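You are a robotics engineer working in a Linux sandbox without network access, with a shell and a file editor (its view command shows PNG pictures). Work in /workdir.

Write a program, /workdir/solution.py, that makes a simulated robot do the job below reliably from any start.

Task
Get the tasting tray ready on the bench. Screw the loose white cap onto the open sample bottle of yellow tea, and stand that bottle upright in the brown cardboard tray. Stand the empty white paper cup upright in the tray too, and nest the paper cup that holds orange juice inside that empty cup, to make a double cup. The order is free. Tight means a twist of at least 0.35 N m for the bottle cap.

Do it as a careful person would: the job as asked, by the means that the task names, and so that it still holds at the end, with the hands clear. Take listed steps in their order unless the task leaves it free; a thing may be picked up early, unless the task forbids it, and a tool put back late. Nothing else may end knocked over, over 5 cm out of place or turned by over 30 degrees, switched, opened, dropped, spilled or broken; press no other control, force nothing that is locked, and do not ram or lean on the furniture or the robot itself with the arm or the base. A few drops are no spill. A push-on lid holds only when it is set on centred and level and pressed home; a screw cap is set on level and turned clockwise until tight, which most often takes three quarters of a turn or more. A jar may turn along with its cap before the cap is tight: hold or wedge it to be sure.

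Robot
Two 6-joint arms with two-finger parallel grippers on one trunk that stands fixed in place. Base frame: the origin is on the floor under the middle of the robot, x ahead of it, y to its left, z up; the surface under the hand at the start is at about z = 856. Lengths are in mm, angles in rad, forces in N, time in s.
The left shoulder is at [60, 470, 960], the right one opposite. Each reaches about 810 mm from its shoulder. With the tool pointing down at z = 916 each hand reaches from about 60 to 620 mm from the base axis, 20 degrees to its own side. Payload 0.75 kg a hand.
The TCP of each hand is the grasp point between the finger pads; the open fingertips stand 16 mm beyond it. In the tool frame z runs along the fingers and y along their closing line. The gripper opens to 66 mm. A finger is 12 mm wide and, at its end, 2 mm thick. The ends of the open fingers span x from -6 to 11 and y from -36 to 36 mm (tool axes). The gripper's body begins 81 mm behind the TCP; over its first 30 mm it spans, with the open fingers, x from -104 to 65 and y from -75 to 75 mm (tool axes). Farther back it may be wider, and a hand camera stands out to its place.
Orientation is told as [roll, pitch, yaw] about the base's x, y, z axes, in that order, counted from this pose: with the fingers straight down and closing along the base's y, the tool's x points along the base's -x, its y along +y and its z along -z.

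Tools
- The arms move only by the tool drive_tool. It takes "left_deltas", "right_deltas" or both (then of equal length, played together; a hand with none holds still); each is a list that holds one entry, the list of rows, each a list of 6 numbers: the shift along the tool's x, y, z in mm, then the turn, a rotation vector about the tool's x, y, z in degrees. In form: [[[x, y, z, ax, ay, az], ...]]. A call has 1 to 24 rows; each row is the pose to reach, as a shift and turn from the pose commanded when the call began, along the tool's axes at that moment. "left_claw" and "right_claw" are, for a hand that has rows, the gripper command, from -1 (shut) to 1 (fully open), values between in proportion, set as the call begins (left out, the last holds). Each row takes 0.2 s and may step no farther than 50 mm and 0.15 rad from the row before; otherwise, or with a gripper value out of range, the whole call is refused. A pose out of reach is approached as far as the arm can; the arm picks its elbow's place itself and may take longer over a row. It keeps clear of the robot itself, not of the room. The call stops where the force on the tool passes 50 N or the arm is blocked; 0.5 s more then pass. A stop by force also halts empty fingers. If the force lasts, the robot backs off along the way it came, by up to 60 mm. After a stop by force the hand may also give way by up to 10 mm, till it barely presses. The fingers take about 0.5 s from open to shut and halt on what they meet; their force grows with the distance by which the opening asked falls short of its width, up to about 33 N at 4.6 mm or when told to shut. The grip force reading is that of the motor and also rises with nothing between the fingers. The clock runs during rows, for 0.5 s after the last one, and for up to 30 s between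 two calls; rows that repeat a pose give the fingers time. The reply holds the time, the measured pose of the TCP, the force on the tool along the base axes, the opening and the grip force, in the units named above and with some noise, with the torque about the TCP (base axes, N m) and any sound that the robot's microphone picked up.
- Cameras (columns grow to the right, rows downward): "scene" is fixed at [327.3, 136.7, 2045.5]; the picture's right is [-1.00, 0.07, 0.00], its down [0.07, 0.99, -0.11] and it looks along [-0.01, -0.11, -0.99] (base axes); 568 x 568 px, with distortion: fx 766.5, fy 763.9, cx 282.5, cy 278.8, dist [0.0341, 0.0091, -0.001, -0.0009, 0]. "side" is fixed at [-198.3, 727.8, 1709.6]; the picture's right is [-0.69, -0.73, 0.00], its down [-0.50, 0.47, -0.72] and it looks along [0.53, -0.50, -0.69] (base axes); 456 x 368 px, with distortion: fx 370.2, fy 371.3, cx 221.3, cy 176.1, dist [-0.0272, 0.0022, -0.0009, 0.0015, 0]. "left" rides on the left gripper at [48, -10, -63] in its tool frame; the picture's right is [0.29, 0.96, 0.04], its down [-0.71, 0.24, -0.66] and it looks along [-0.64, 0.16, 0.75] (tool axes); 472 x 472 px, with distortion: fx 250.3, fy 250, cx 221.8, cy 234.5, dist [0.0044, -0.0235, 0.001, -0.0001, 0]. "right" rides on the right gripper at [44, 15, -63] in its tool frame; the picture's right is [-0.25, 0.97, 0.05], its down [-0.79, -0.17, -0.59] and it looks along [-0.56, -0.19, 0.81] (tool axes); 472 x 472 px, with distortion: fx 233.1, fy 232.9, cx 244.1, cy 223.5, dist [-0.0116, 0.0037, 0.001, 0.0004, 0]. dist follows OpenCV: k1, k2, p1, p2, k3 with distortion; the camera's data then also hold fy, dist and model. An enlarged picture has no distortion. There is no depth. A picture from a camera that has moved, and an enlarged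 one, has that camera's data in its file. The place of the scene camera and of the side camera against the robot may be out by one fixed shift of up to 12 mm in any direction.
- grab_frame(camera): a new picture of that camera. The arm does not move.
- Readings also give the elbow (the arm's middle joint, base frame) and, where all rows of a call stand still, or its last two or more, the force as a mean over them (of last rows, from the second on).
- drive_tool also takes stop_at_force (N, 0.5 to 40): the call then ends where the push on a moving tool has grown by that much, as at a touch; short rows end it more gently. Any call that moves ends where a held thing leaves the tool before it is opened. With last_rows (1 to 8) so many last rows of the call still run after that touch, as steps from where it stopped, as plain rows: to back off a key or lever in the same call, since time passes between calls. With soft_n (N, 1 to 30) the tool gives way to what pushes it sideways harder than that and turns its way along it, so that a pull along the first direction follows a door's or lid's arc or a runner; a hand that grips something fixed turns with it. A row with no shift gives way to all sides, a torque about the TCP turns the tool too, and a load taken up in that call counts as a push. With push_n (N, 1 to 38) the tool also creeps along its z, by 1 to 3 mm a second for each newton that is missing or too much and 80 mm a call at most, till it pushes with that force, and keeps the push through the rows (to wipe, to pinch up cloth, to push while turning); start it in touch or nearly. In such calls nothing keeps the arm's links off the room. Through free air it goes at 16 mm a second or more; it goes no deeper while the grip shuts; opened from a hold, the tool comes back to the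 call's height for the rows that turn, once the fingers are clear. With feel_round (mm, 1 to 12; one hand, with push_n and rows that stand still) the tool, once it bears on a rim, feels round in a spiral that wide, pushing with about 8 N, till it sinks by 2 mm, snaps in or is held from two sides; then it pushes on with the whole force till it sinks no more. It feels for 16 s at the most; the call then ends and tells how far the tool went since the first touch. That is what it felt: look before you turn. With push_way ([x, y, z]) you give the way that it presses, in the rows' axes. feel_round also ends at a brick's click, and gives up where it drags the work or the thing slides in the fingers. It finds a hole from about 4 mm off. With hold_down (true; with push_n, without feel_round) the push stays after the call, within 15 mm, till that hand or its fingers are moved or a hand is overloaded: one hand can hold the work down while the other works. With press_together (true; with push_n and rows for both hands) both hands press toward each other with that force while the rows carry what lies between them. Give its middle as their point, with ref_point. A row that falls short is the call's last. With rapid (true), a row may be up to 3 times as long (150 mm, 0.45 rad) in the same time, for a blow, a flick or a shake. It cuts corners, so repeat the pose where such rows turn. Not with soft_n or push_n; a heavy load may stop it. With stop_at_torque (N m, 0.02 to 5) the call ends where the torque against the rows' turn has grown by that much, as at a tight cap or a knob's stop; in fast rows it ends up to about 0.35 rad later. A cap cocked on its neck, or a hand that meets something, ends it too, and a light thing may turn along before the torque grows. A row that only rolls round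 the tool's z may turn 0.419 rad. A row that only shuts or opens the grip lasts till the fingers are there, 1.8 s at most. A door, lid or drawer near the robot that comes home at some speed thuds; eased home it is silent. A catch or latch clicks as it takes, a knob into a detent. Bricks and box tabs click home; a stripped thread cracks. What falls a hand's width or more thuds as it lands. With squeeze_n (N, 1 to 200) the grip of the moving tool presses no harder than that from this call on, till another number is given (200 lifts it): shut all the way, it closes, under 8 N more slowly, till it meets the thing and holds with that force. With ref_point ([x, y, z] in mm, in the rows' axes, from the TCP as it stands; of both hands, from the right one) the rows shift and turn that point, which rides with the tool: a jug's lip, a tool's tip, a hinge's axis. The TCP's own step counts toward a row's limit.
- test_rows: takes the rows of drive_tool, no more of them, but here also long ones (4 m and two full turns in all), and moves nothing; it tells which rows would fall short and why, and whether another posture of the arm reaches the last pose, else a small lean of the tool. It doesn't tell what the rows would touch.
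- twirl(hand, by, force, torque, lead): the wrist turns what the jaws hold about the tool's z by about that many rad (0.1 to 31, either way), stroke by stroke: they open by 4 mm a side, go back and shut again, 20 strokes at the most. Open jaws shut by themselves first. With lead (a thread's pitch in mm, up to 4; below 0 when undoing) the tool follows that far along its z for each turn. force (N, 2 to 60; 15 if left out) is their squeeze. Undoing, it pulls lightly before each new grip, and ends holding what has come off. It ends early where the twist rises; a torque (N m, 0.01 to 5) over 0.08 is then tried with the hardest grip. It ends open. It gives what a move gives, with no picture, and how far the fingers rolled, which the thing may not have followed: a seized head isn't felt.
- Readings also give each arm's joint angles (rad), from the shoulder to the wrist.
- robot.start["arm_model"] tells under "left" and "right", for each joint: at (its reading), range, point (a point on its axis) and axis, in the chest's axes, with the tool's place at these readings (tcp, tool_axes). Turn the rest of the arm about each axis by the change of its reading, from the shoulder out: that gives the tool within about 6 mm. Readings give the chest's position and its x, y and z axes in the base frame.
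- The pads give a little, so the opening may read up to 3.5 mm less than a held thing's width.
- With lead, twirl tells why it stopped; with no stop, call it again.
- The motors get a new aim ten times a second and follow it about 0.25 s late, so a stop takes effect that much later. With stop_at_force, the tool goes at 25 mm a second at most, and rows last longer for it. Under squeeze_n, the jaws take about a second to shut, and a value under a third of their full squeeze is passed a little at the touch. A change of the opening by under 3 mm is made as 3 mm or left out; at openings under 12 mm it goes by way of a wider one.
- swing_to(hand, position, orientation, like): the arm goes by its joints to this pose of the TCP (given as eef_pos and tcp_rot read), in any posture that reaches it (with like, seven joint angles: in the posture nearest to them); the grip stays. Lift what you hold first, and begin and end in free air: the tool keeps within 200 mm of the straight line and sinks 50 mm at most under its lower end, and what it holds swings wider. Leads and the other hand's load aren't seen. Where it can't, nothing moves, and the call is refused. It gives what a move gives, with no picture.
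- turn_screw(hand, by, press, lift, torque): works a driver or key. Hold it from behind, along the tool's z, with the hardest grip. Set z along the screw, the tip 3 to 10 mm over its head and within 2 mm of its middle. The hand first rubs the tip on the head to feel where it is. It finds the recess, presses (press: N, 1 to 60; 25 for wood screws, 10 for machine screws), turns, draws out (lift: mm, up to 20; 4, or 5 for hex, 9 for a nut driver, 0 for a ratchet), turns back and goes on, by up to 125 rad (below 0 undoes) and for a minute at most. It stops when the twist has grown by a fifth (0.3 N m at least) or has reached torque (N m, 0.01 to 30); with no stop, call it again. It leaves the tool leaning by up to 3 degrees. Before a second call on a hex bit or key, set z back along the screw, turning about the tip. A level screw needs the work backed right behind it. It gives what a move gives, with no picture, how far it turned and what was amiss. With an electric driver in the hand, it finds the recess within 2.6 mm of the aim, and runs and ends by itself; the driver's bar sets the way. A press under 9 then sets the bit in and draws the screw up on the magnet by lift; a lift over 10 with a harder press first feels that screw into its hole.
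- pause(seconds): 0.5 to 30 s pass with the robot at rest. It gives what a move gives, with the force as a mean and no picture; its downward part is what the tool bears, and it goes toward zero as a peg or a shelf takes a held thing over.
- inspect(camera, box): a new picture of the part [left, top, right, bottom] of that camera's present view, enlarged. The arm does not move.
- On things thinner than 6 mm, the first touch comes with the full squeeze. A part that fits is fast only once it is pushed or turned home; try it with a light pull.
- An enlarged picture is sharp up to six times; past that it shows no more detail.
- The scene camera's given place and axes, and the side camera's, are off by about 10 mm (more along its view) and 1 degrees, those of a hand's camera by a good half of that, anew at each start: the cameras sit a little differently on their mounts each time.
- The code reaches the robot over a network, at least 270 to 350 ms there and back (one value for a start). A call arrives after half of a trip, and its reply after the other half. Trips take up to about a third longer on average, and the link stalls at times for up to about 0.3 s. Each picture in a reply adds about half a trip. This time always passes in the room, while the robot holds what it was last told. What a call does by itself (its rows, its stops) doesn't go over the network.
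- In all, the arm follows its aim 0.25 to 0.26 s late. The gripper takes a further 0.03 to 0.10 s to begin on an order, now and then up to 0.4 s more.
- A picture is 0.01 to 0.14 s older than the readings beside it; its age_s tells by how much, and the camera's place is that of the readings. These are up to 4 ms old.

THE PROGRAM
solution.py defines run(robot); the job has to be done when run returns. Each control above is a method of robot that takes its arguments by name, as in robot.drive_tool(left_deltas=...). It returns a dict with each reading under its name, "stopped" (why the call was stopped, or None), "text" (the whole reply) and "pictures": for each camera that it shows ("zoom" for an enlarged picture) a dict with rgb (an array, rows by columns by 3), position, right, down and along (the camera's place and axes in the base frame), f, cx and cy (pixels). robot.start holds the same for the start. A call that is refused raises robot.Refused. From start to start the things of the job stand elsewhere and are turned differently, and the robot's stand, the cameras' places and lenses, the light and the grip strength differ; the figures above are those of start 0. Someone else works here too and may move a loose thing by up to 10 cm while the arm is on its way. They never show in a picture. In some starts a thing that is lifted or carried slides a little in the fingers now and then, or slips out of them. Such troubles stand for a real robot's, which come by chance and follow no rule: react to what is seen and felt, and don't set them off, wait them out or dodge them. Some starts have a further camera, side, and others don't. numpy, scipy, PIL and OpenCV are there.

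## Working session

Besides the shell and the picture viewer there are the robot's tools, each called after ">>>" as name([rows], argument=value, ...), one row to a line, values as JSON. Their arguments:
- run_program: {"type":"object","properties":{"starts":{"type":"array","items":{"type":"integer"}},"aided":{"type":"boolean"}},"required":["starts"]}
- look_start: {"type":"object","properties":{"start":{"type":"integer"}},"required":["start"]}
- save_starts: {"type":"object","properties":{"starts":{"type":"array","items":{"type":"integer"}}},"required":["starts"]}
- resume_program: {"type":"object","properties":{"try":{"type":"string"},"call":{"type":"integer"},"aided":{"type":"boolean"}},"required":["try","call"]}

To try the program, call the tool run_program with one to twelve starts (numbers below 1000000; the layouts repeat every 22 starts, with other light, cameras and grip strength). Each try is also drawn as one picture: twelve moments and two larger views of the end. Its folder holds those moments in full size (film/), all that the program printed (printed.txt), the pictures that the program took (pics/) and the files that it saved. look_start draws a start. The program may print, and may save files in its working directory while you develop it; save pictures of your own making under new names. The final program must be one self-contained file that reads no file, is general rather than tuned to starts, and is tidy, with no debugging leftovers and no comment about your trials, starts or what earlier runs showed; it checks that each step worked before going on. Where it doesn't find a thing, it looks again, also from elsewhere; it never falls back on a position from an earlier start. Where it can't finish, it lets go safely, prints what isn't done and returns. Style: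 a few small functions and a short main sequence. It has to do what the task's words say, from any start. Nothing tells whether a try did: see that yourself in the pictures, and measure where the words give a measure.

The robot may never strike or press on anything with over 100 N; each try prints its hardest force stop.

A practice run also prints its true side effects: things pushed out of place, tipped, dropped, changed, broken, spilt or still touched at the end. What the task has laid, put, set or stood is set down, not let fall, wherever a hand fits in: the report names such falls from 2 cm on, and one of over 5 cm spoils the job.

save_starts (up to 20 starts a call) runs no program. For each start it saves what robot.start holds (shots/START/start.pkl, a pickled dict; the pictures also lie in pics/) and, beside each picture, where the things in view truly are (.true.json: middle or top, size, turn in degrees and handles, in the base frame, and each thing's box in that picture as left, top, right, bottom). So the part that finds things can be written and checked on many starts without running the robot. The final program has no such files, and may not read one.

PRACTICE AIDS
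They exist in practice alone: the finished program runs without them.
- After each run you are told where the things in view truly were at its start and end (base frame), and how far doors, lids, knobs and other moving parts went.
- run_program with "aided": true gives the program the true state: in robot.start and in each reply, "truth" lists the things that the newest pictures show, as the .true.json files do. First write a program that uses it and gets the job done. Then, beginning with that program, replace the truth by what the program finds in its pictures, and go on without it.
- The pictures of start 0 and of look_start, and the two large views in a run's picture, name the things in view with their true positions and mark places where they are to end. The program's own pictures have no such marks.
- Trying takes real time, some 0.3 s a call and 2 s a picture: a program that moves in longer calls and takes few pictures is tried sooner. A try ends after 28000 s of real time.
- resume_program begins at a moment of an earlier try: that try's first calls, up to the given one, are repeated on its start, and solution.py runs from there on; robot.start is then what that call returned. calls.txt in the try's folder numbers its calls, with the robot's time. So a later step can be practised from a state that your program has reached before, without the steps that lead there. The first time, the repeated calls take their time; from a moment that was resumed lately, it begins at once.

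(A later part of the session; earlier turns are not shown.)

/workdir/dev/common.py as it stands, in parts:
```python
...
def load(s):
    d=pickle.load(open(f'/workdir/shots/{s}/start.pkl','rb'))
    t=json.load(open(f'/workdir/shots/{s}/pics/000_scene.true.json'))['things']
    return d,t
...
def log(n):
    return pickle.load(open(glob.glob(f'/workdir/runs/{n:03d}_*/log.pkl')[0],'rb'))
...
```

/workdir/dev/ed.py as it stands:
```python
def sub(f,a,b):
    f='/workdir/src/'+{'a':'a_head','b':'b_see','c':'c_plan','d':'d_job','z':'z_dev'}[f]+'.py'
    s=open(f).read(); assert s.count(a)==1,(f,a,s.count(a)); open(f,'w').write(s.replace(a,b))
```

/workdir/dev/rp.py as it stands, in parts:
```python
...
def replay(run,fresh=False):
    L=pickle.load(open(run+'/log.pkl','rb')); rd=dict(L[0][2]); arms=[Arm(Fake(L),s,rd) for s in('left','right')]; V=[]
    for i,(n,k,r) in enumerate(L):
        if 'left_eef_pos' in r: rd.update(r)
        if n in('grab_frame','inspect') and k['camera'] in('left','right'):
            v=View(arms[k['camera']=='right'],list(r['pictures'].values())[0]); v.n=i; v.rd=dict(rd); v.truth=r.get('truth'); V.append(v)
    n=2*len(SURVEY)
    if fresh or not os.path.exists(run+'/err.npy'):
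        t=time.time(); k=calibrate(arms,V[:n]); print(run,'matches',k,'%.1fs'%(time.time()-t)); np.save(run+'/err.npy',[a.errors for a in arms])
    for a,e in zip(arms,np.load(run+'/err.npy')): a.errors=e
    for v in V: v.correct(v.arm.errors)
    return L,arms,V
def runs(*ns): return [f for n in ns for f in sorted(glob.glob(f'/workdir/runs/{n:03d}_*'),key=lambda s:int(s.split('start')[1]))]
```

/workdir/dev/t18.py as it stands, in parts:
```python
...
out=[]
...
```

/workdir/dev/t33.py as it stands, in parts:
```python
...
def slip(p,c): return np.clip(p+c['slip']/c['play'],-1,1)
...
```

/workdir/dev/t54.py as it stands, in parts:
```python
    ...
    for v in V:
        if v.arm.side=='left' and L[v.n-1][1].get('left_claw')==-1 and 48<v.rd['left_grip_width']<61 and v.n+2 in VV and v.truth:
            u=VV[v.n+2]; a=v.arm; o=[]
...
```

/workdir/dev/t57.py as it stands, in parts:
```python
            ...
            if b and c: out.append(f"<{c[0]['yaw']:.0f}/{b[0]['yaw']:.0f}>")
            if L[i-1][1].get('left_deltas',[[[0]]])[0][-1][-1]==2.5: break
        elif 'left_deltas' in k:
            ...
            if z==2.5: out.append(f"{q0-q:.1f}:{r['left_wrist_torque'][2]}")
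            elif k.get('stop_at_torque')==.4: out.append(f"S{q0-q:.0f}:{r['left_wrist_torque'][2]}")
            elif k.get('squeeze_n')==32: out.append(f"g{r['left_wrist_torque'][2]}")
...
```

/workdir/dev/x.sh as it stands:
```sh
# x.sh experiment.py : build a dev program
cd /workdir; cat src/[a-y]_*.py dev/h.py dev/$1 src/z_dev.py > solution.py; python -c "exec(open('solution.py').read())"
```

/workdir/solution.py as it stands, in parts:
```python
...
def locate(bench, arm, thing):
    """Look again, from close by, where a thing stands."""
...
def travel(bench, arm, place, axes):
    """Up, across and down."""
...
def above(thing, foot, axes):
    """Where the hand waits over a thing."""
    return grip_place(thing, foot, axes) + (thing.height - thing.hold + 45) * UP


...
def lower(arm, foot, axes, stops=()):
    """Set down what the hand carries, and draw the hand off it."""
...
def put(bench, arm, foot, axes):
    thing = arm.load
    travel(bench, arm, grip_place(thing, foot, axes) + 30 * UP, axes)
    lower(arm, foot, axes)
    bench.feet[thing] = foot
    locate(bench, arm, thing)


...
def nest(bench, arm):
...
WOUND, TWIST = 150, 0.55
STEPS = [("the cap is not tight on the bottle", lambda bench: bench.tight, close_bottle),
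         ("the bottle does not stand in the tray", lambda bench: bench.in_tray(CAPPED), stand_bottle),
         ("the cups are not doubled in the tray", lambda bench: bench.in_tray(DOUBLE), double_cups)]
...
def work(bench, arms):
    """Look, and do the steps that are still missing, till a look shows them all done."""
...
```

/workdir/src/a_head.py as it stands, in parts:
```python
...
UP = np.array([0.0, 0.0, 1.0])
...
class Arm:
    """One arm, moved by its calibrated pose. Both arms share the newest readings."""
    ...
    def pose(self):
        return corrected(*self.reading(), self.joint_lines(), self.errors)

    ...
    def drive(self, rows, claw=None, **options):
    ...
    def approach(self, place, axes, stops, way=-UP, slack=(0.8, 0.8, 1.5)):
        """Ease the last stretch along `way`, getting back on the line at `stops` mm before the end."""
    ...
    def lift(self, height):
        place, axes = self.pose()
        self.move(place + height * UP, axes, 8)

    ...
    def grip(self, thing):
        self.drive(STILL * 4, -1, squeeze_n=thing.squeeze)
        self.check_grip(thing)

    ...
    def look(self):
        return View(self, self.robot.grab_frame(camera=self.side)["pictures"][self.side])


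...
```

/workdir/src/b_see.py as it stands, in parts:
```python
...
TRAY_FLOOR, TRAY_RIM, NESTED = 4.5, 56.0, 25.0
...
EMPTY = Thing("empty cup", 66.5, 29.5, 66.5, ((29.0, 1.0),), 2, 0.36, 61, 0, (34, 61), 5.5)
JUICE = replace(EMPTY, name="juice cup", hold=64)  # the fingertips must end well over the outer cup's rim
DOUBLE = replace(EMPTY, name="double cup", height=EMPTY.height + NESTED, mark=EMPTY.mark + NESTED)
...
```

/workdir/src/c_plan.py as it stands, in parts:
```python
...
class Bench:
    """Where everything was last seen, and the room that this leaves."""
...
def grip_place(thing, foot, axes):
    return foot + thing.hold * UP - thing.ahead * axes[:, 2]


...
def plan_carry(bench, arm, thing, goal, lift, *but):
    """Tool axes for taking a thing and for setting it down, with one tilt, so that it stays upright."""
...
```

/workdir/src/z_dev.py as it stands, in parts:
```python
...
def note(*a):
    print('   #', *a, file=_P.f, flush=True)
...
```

>>> resume_program(try="051_start121", call=239, aided=true)

```text
start 121: the program ran to its end; ended at 469 s after 62 calls; force stops 0; side effects: tea sample is still touched; tea sample/cap is still touched; picture: runs/053_start121/film.png
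truly, at the start (base frame, mm): tea sample bottle middle [443.0, 237.0, 927.0], turned 87.0 degrees; delivery tray top [426.0, -15.0, 858.0], turned -5.0 degrees; paper tasting cup middle [354.0, -191.0, 887.0], turned 4.0 degrees; paper tasting cup middle [308.0, -252.0, 887.0], turned 83.0 degrees; bottle cap middle [336.0, 129.0, 862.0], turned -97.0 degrees; cardboard delivery tray middle [426.0, -15.0, 880.0], turned -5.0 degrees; stationery drawer middle [352.0, 90.0, 728.0], slid to 0.0 (shut 0.0, open 330.0); delivery card middle [569.0, -182.0, 854.0], turned -95.0 degrees; spares drawer middle [349.0, -303.0, 728.0], slid to 0.0 (shut 0.0, open 330.0)
truly, at the end (base frame, mm): tea sample bottle middle [296.0, 227.0, 929.0], turned 64.0 degrees; delivery tray top [426.0, -15.0, 858.0], turned -5.0 degrees; paper tasting cup middle [446.0, -34.0, 891.0], turned 20.0 degrees; paper tasting cup middle [446.0, -34.0, 915.0], turned 91.0 degrees; bottle cap middle [298.0, 234.0, 997.0], turned 23.0 degrees; cardboard delivery tray middle [426.0, -15.0, 880.0], turned -5.0 degrees; oolong tea bottle middle [623.0, 498.0, 955.0], turned -90.0 degrees; green tea bottle middle [747.0, 246.0, 927.0], turned 32.0 degrees; bottle cap middle [747.0, 246.0, 995.0], turned 32.0 degrees
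truly, parts that move: stationery drawer slides from 0 (shut) to 330 (open) mm: 0 at the start, 0 to 0 on the way, 0 at the end; spares drawer slides from 0 (shut) to 330 (open) mm: 0 at the start, 0 to 0 on the way, 0 at the end; kitchen scale tare button slides from 0 (shut) to 2 (open) mm: -0 at the start, -0 to -0 on the way, -0 at the end; tag drawer slides from 0 (shut) to 330 (open) mm: 0 at the start, 0 to 0 on the way, 0 at the end; print button slides from 0 (shut) to 3 (open) mm: -0 at the start, -0 to -0 on the way, -0 at the end; power button slides from 0 (shut) to 3 (open) mm: -0 at the start, -0 to -0 on the way, -0 at the end; sticker roll lid turns from 0 (shut) to 105 (open) degrees: -0 at the start, -0 to -0 on the way, -0 at the end
0.9:0.82 [69.0, 12.0] [ 0.1 -3.2  1.8]
-0.1:0.49 -0.8:-0.04 -0.4:-0.45 -1.3:-0.57 -1.8:-0.56 -1.9:-0.54 -2.5:-0.51 -2.0:-0.51 -2.4:-0.41 [69.0, 25.0] [ 0.  -2.9  5.1]
0.4:0.01 0.9:0.39 1.6:0.44 1.7:0.58 1.7:0.56 2.1:0.56 1.9:0.59 1.9:0.57 1.0:0.81 [69.0, 12.0] [-2.  -2.1  0.4]
-0.9:-0.09 -3.4:-0.56 -5.1:-0.51 -5.8:-0.38 -5.5:-0.24 -5.0:-0.14 -3.6:-0.07 -0.2:-0.08 0.1:-0.04 0.0:-0.13 0.0:-0.08 -0.2:-0.1 0.0:-0.05 0.0:-0.09 0.0:-0.11 0.1:-0.04 [68.0, 45.0] [-6.9 -8.7  0.7]
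4.7:0.05 4.3:0.22 4.8:0.31 4.4:0.38 4.9:0.45 4.6:0.45 4.7:0.57 3.7:0.87 [66.0, 10.0, 32.0] [-8.  -3.4 -0.2]
2.4:0.9 [64.0, 8.0, 32.0] [-5.  -5.6  3.6]
0.0:0.51 -0.6:-0.01 -0.5:-0.44 -1.6:-0.53 -2.1:-0.51 -1.7:-0.54 -2.2:-0.52 -2.5:-0.44 -1.9:-0.43 -2.3:-0.41 [64.0, 23.0, 32.0] [-2.7 -5.2  5.5]
```

```bash
cd /workdir/dev && cat > t58.py <<'E'
from rp import *
for run in runs(19,20,21,22,38,39,41,51):
    L=pickle.load(open(run+'/log.pkl','rb')); out=[]
    for i,(n,k,r) in enumerate(L):
        if 'left_deltas' in k:
            z=k['left_deltas'][0][-1]
            if z[-1]==2.5 and not any(z[:5]): out.append(f"{r['left_wrist_torque'][2]*100:.0f}"); w=r['left_grip_width']
            elif k.get('stop_at_torque',0)>.3 and r['stopped']: out.append(f"S{r['left_wrist_torque'][2]*100:.0f}")
    if out: print(run.split('/')[-1].replace('_start','/'),' '.join(out),f'w{w}',end=' | ')
E
python t58.py
```

```text
019/1 S-17 20 14 17 68 w37.7 | 019/3 S-11 19 21 17 20 19 58 w38.8 | 019/9 S-10 13 9 11 46 74 w38.2 | 019/12 S-4 13 16 16 16 60 w38.6 | 021/22 S-14 18 18 16 55 64 w38.5 | 021/24 S-8 7 11 22 55 62 w37.8 | 021/26 S-6 12 12 15 14 15 72 w38.6 | 021/27 S-22 21 21 21 43 54 59 w38.8 | 021/38 S-16 17 21 20 19 36 92 w38.4 | 021/43 S-17 21 21 25 35 72 w38.1 | 022/24 S-9 6 32 49 64 w38.2 | 038/66 S-4 6 10 10 10 20 65 w38.3 | 038/68 S-4 11 12 11 11 48 93 w38.6 | 038/69 S-9 18 18 17 29 43 44 64 w38.5 | 038/72 S-2 5 8 2 56 w38.5 | 038/73 S-4 8 5 5 9 19 68 w38.6 | 038/74 S-11 20 17 22 25 82 w38.6 | 038/76 S-8 8 5 29 86 w38.6 | 038/79 S-10 11 7 9 48 104 w38.6 | 038/81 S-12 13 17 17 18 46 67 w38.6 | 038/82 S-33 51 97 w38.6 | 038/85 S-57 49 54 54 86 w38.5 | 038/87 S-4 13 14 15 16 46 97 w38.6 | 039/68 S-7 4 5 6 17 75 w37.9 | 039/79 S-6 6 11 13 11 15 61 w38.6 | 039/80 S-24 25 28 24 36 89 w38.4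 | 039/82 S-50 50 54 56 w38.0 | 039/83 S-9 7 9 14 11 27 81 w37.9 | 039/84 S-6 11 13 14 14 25 81 w38.5 | 039/85 S-56 48 56 w38.5 | 039/87 S-9 19 9 8 36 83 w38.4 | 041/100 S-33 26 24 29 71 w38.7 | 041/102 S-29 29 42 45 56 w38.1 | 041/103 S-4 9 10 14 24 67 w38.4 | 041/104 S-9 12 16 19 20 22 55 63 w38.2 | 041/105 S-5 4 11 7 5 10 9 8 9 5 5 5 6 4 1 S-19 14 14 48 68 w38.5 | 041/106 S-21 22 24 25 73 w38.5 | 041/107 S-6 11 11 14 19 29 80 w38.1 | 041/108 S-13 20 26 14 22 66 w38.4 | 041/109 S-8 8 4 7 27 93 w38.6 | 041/110 S-5 9 9 14 49 57 w38.5 | 041/111 S-2 w38.5 | 051/112 S-4 6 11 9 23 79 w38.2 | 051/113 S-39 42 44 46 71 w38.4 | 051/114 S-4 5 8 11 38 75 w37.8 | 051/115 S-9 6 13 11 13 9 25 24 37 65 w38.0 | 051/116 S-12 13 16 14 18 63 w38.0 | 051/117 S-8 12 9 16 17 62 w38.2 | 051/118 S-14 15 17 16 28 77 w37.7 | 051/119 S-16 20 22 21 18 56 w38.3 | 051/120 S-40 41 44 83 w38.6 | 051/121 S-53 53 58 w38.8 | 051/122 S-37 39 39 39 62 w38.6 | 051/123 S-5 9 7 9 34 63 w38.2 | 
```

```bash
cd /workdir/dev && python - <<'E'
from ed import sub
sub('d','''    """Turn on in small steps till the wrist feels the full twist."""
    for _ in range(14):
        left.drive([[0, 0, 0, 0, 0, 2.5]] * 2)
        if left["wrist_torque"][2] > TWIST:
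            return True
    return False
''','''    """Turn on in small steps till the twist is well over the thread's drag, or stays that high while the pads slip."""
    twists = []
    for _ in range(16):
        left.drive([[0, 0, 0, 0, 0, 2.5]] * 2)
        twists.append(left["wrist_torque"][2])
        if twists[-1] > min(twists) + TWIST:
            return True
    return min(twists[-8:]) > TWIST
''')
sub('d','WOUND, TWIST = 150, 0.55','WOUND, TWIST = 150, 0.48')
sub('b','(48, 61), 26)','(48, 61), 32)')
E
cat > e24.py <<'E'
def cups(arm):
    arm.look(); T=arm.robot.log[-1][2]['truth']; return sorted([x for x in T if x['name']=='paper tasting cup'],key=lambda x:x['centre'][2])
def run(robot):
    readings, bench = dict(robot.start), Bench()
    left,right=arms=[Arm(robot, side, readings) for side in ("left", "right")]
    home={}
    nest0=nest
    def nest1(bench,arm): home.setdefault('j',bench.feet[JUICE]); nest0(bench,arm); home['R']=arm.pose()[1]
    globals()['nest']=nest1
    work(bench,arms)
    print('job',[bool(done(bench)) for _,done,_ in STEPS],'calls',len(robot.log))
    try:
      for cycle in range(6):
        note('CYCLE'); foot=bench.feet.pop(DOUBLE); bench.feet[JUICE]=home['j']; bench.feet[EMPTY]=foot
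        take,R=plan_carry(bench, right, JUICE, foot + NESTED * UP, 75, EMPTY); del bench.feet[EMPTY],bench.feet[JUICE]; bench.feet[DOUBLE]=foot
        travel(bench,right,above(JUICE,foot+NESTED*UP,R),R)
        foot=locate(bench,right,DOUBLE); b=cups(right)
        aim=grip_place(JUICE,foot+NESTED*UP,R)
        right.approach(aim,R,(22,8))
        right.grip(JUICE); right.sag=(aim-right.pose()[0])[2]; right.lift(25); right.load=JUICE
        c=cups(right)
        if c[0]['centre'][2]>b[0]['centre'][2]+8:
            print('STUCK'); lower(right,foot+NESTED*UP,R); break
        right.lift(45); del bench.feet[DOUBLE]; bench.feet[EMPTY]=foot
        put(bench,right,home['j'],take); nest(bench,right)
    except (Unfinished,KeyError) as e: print('cycle',cycle,e)
E
sh x.sh e24.py
```

```text
(no output)
```

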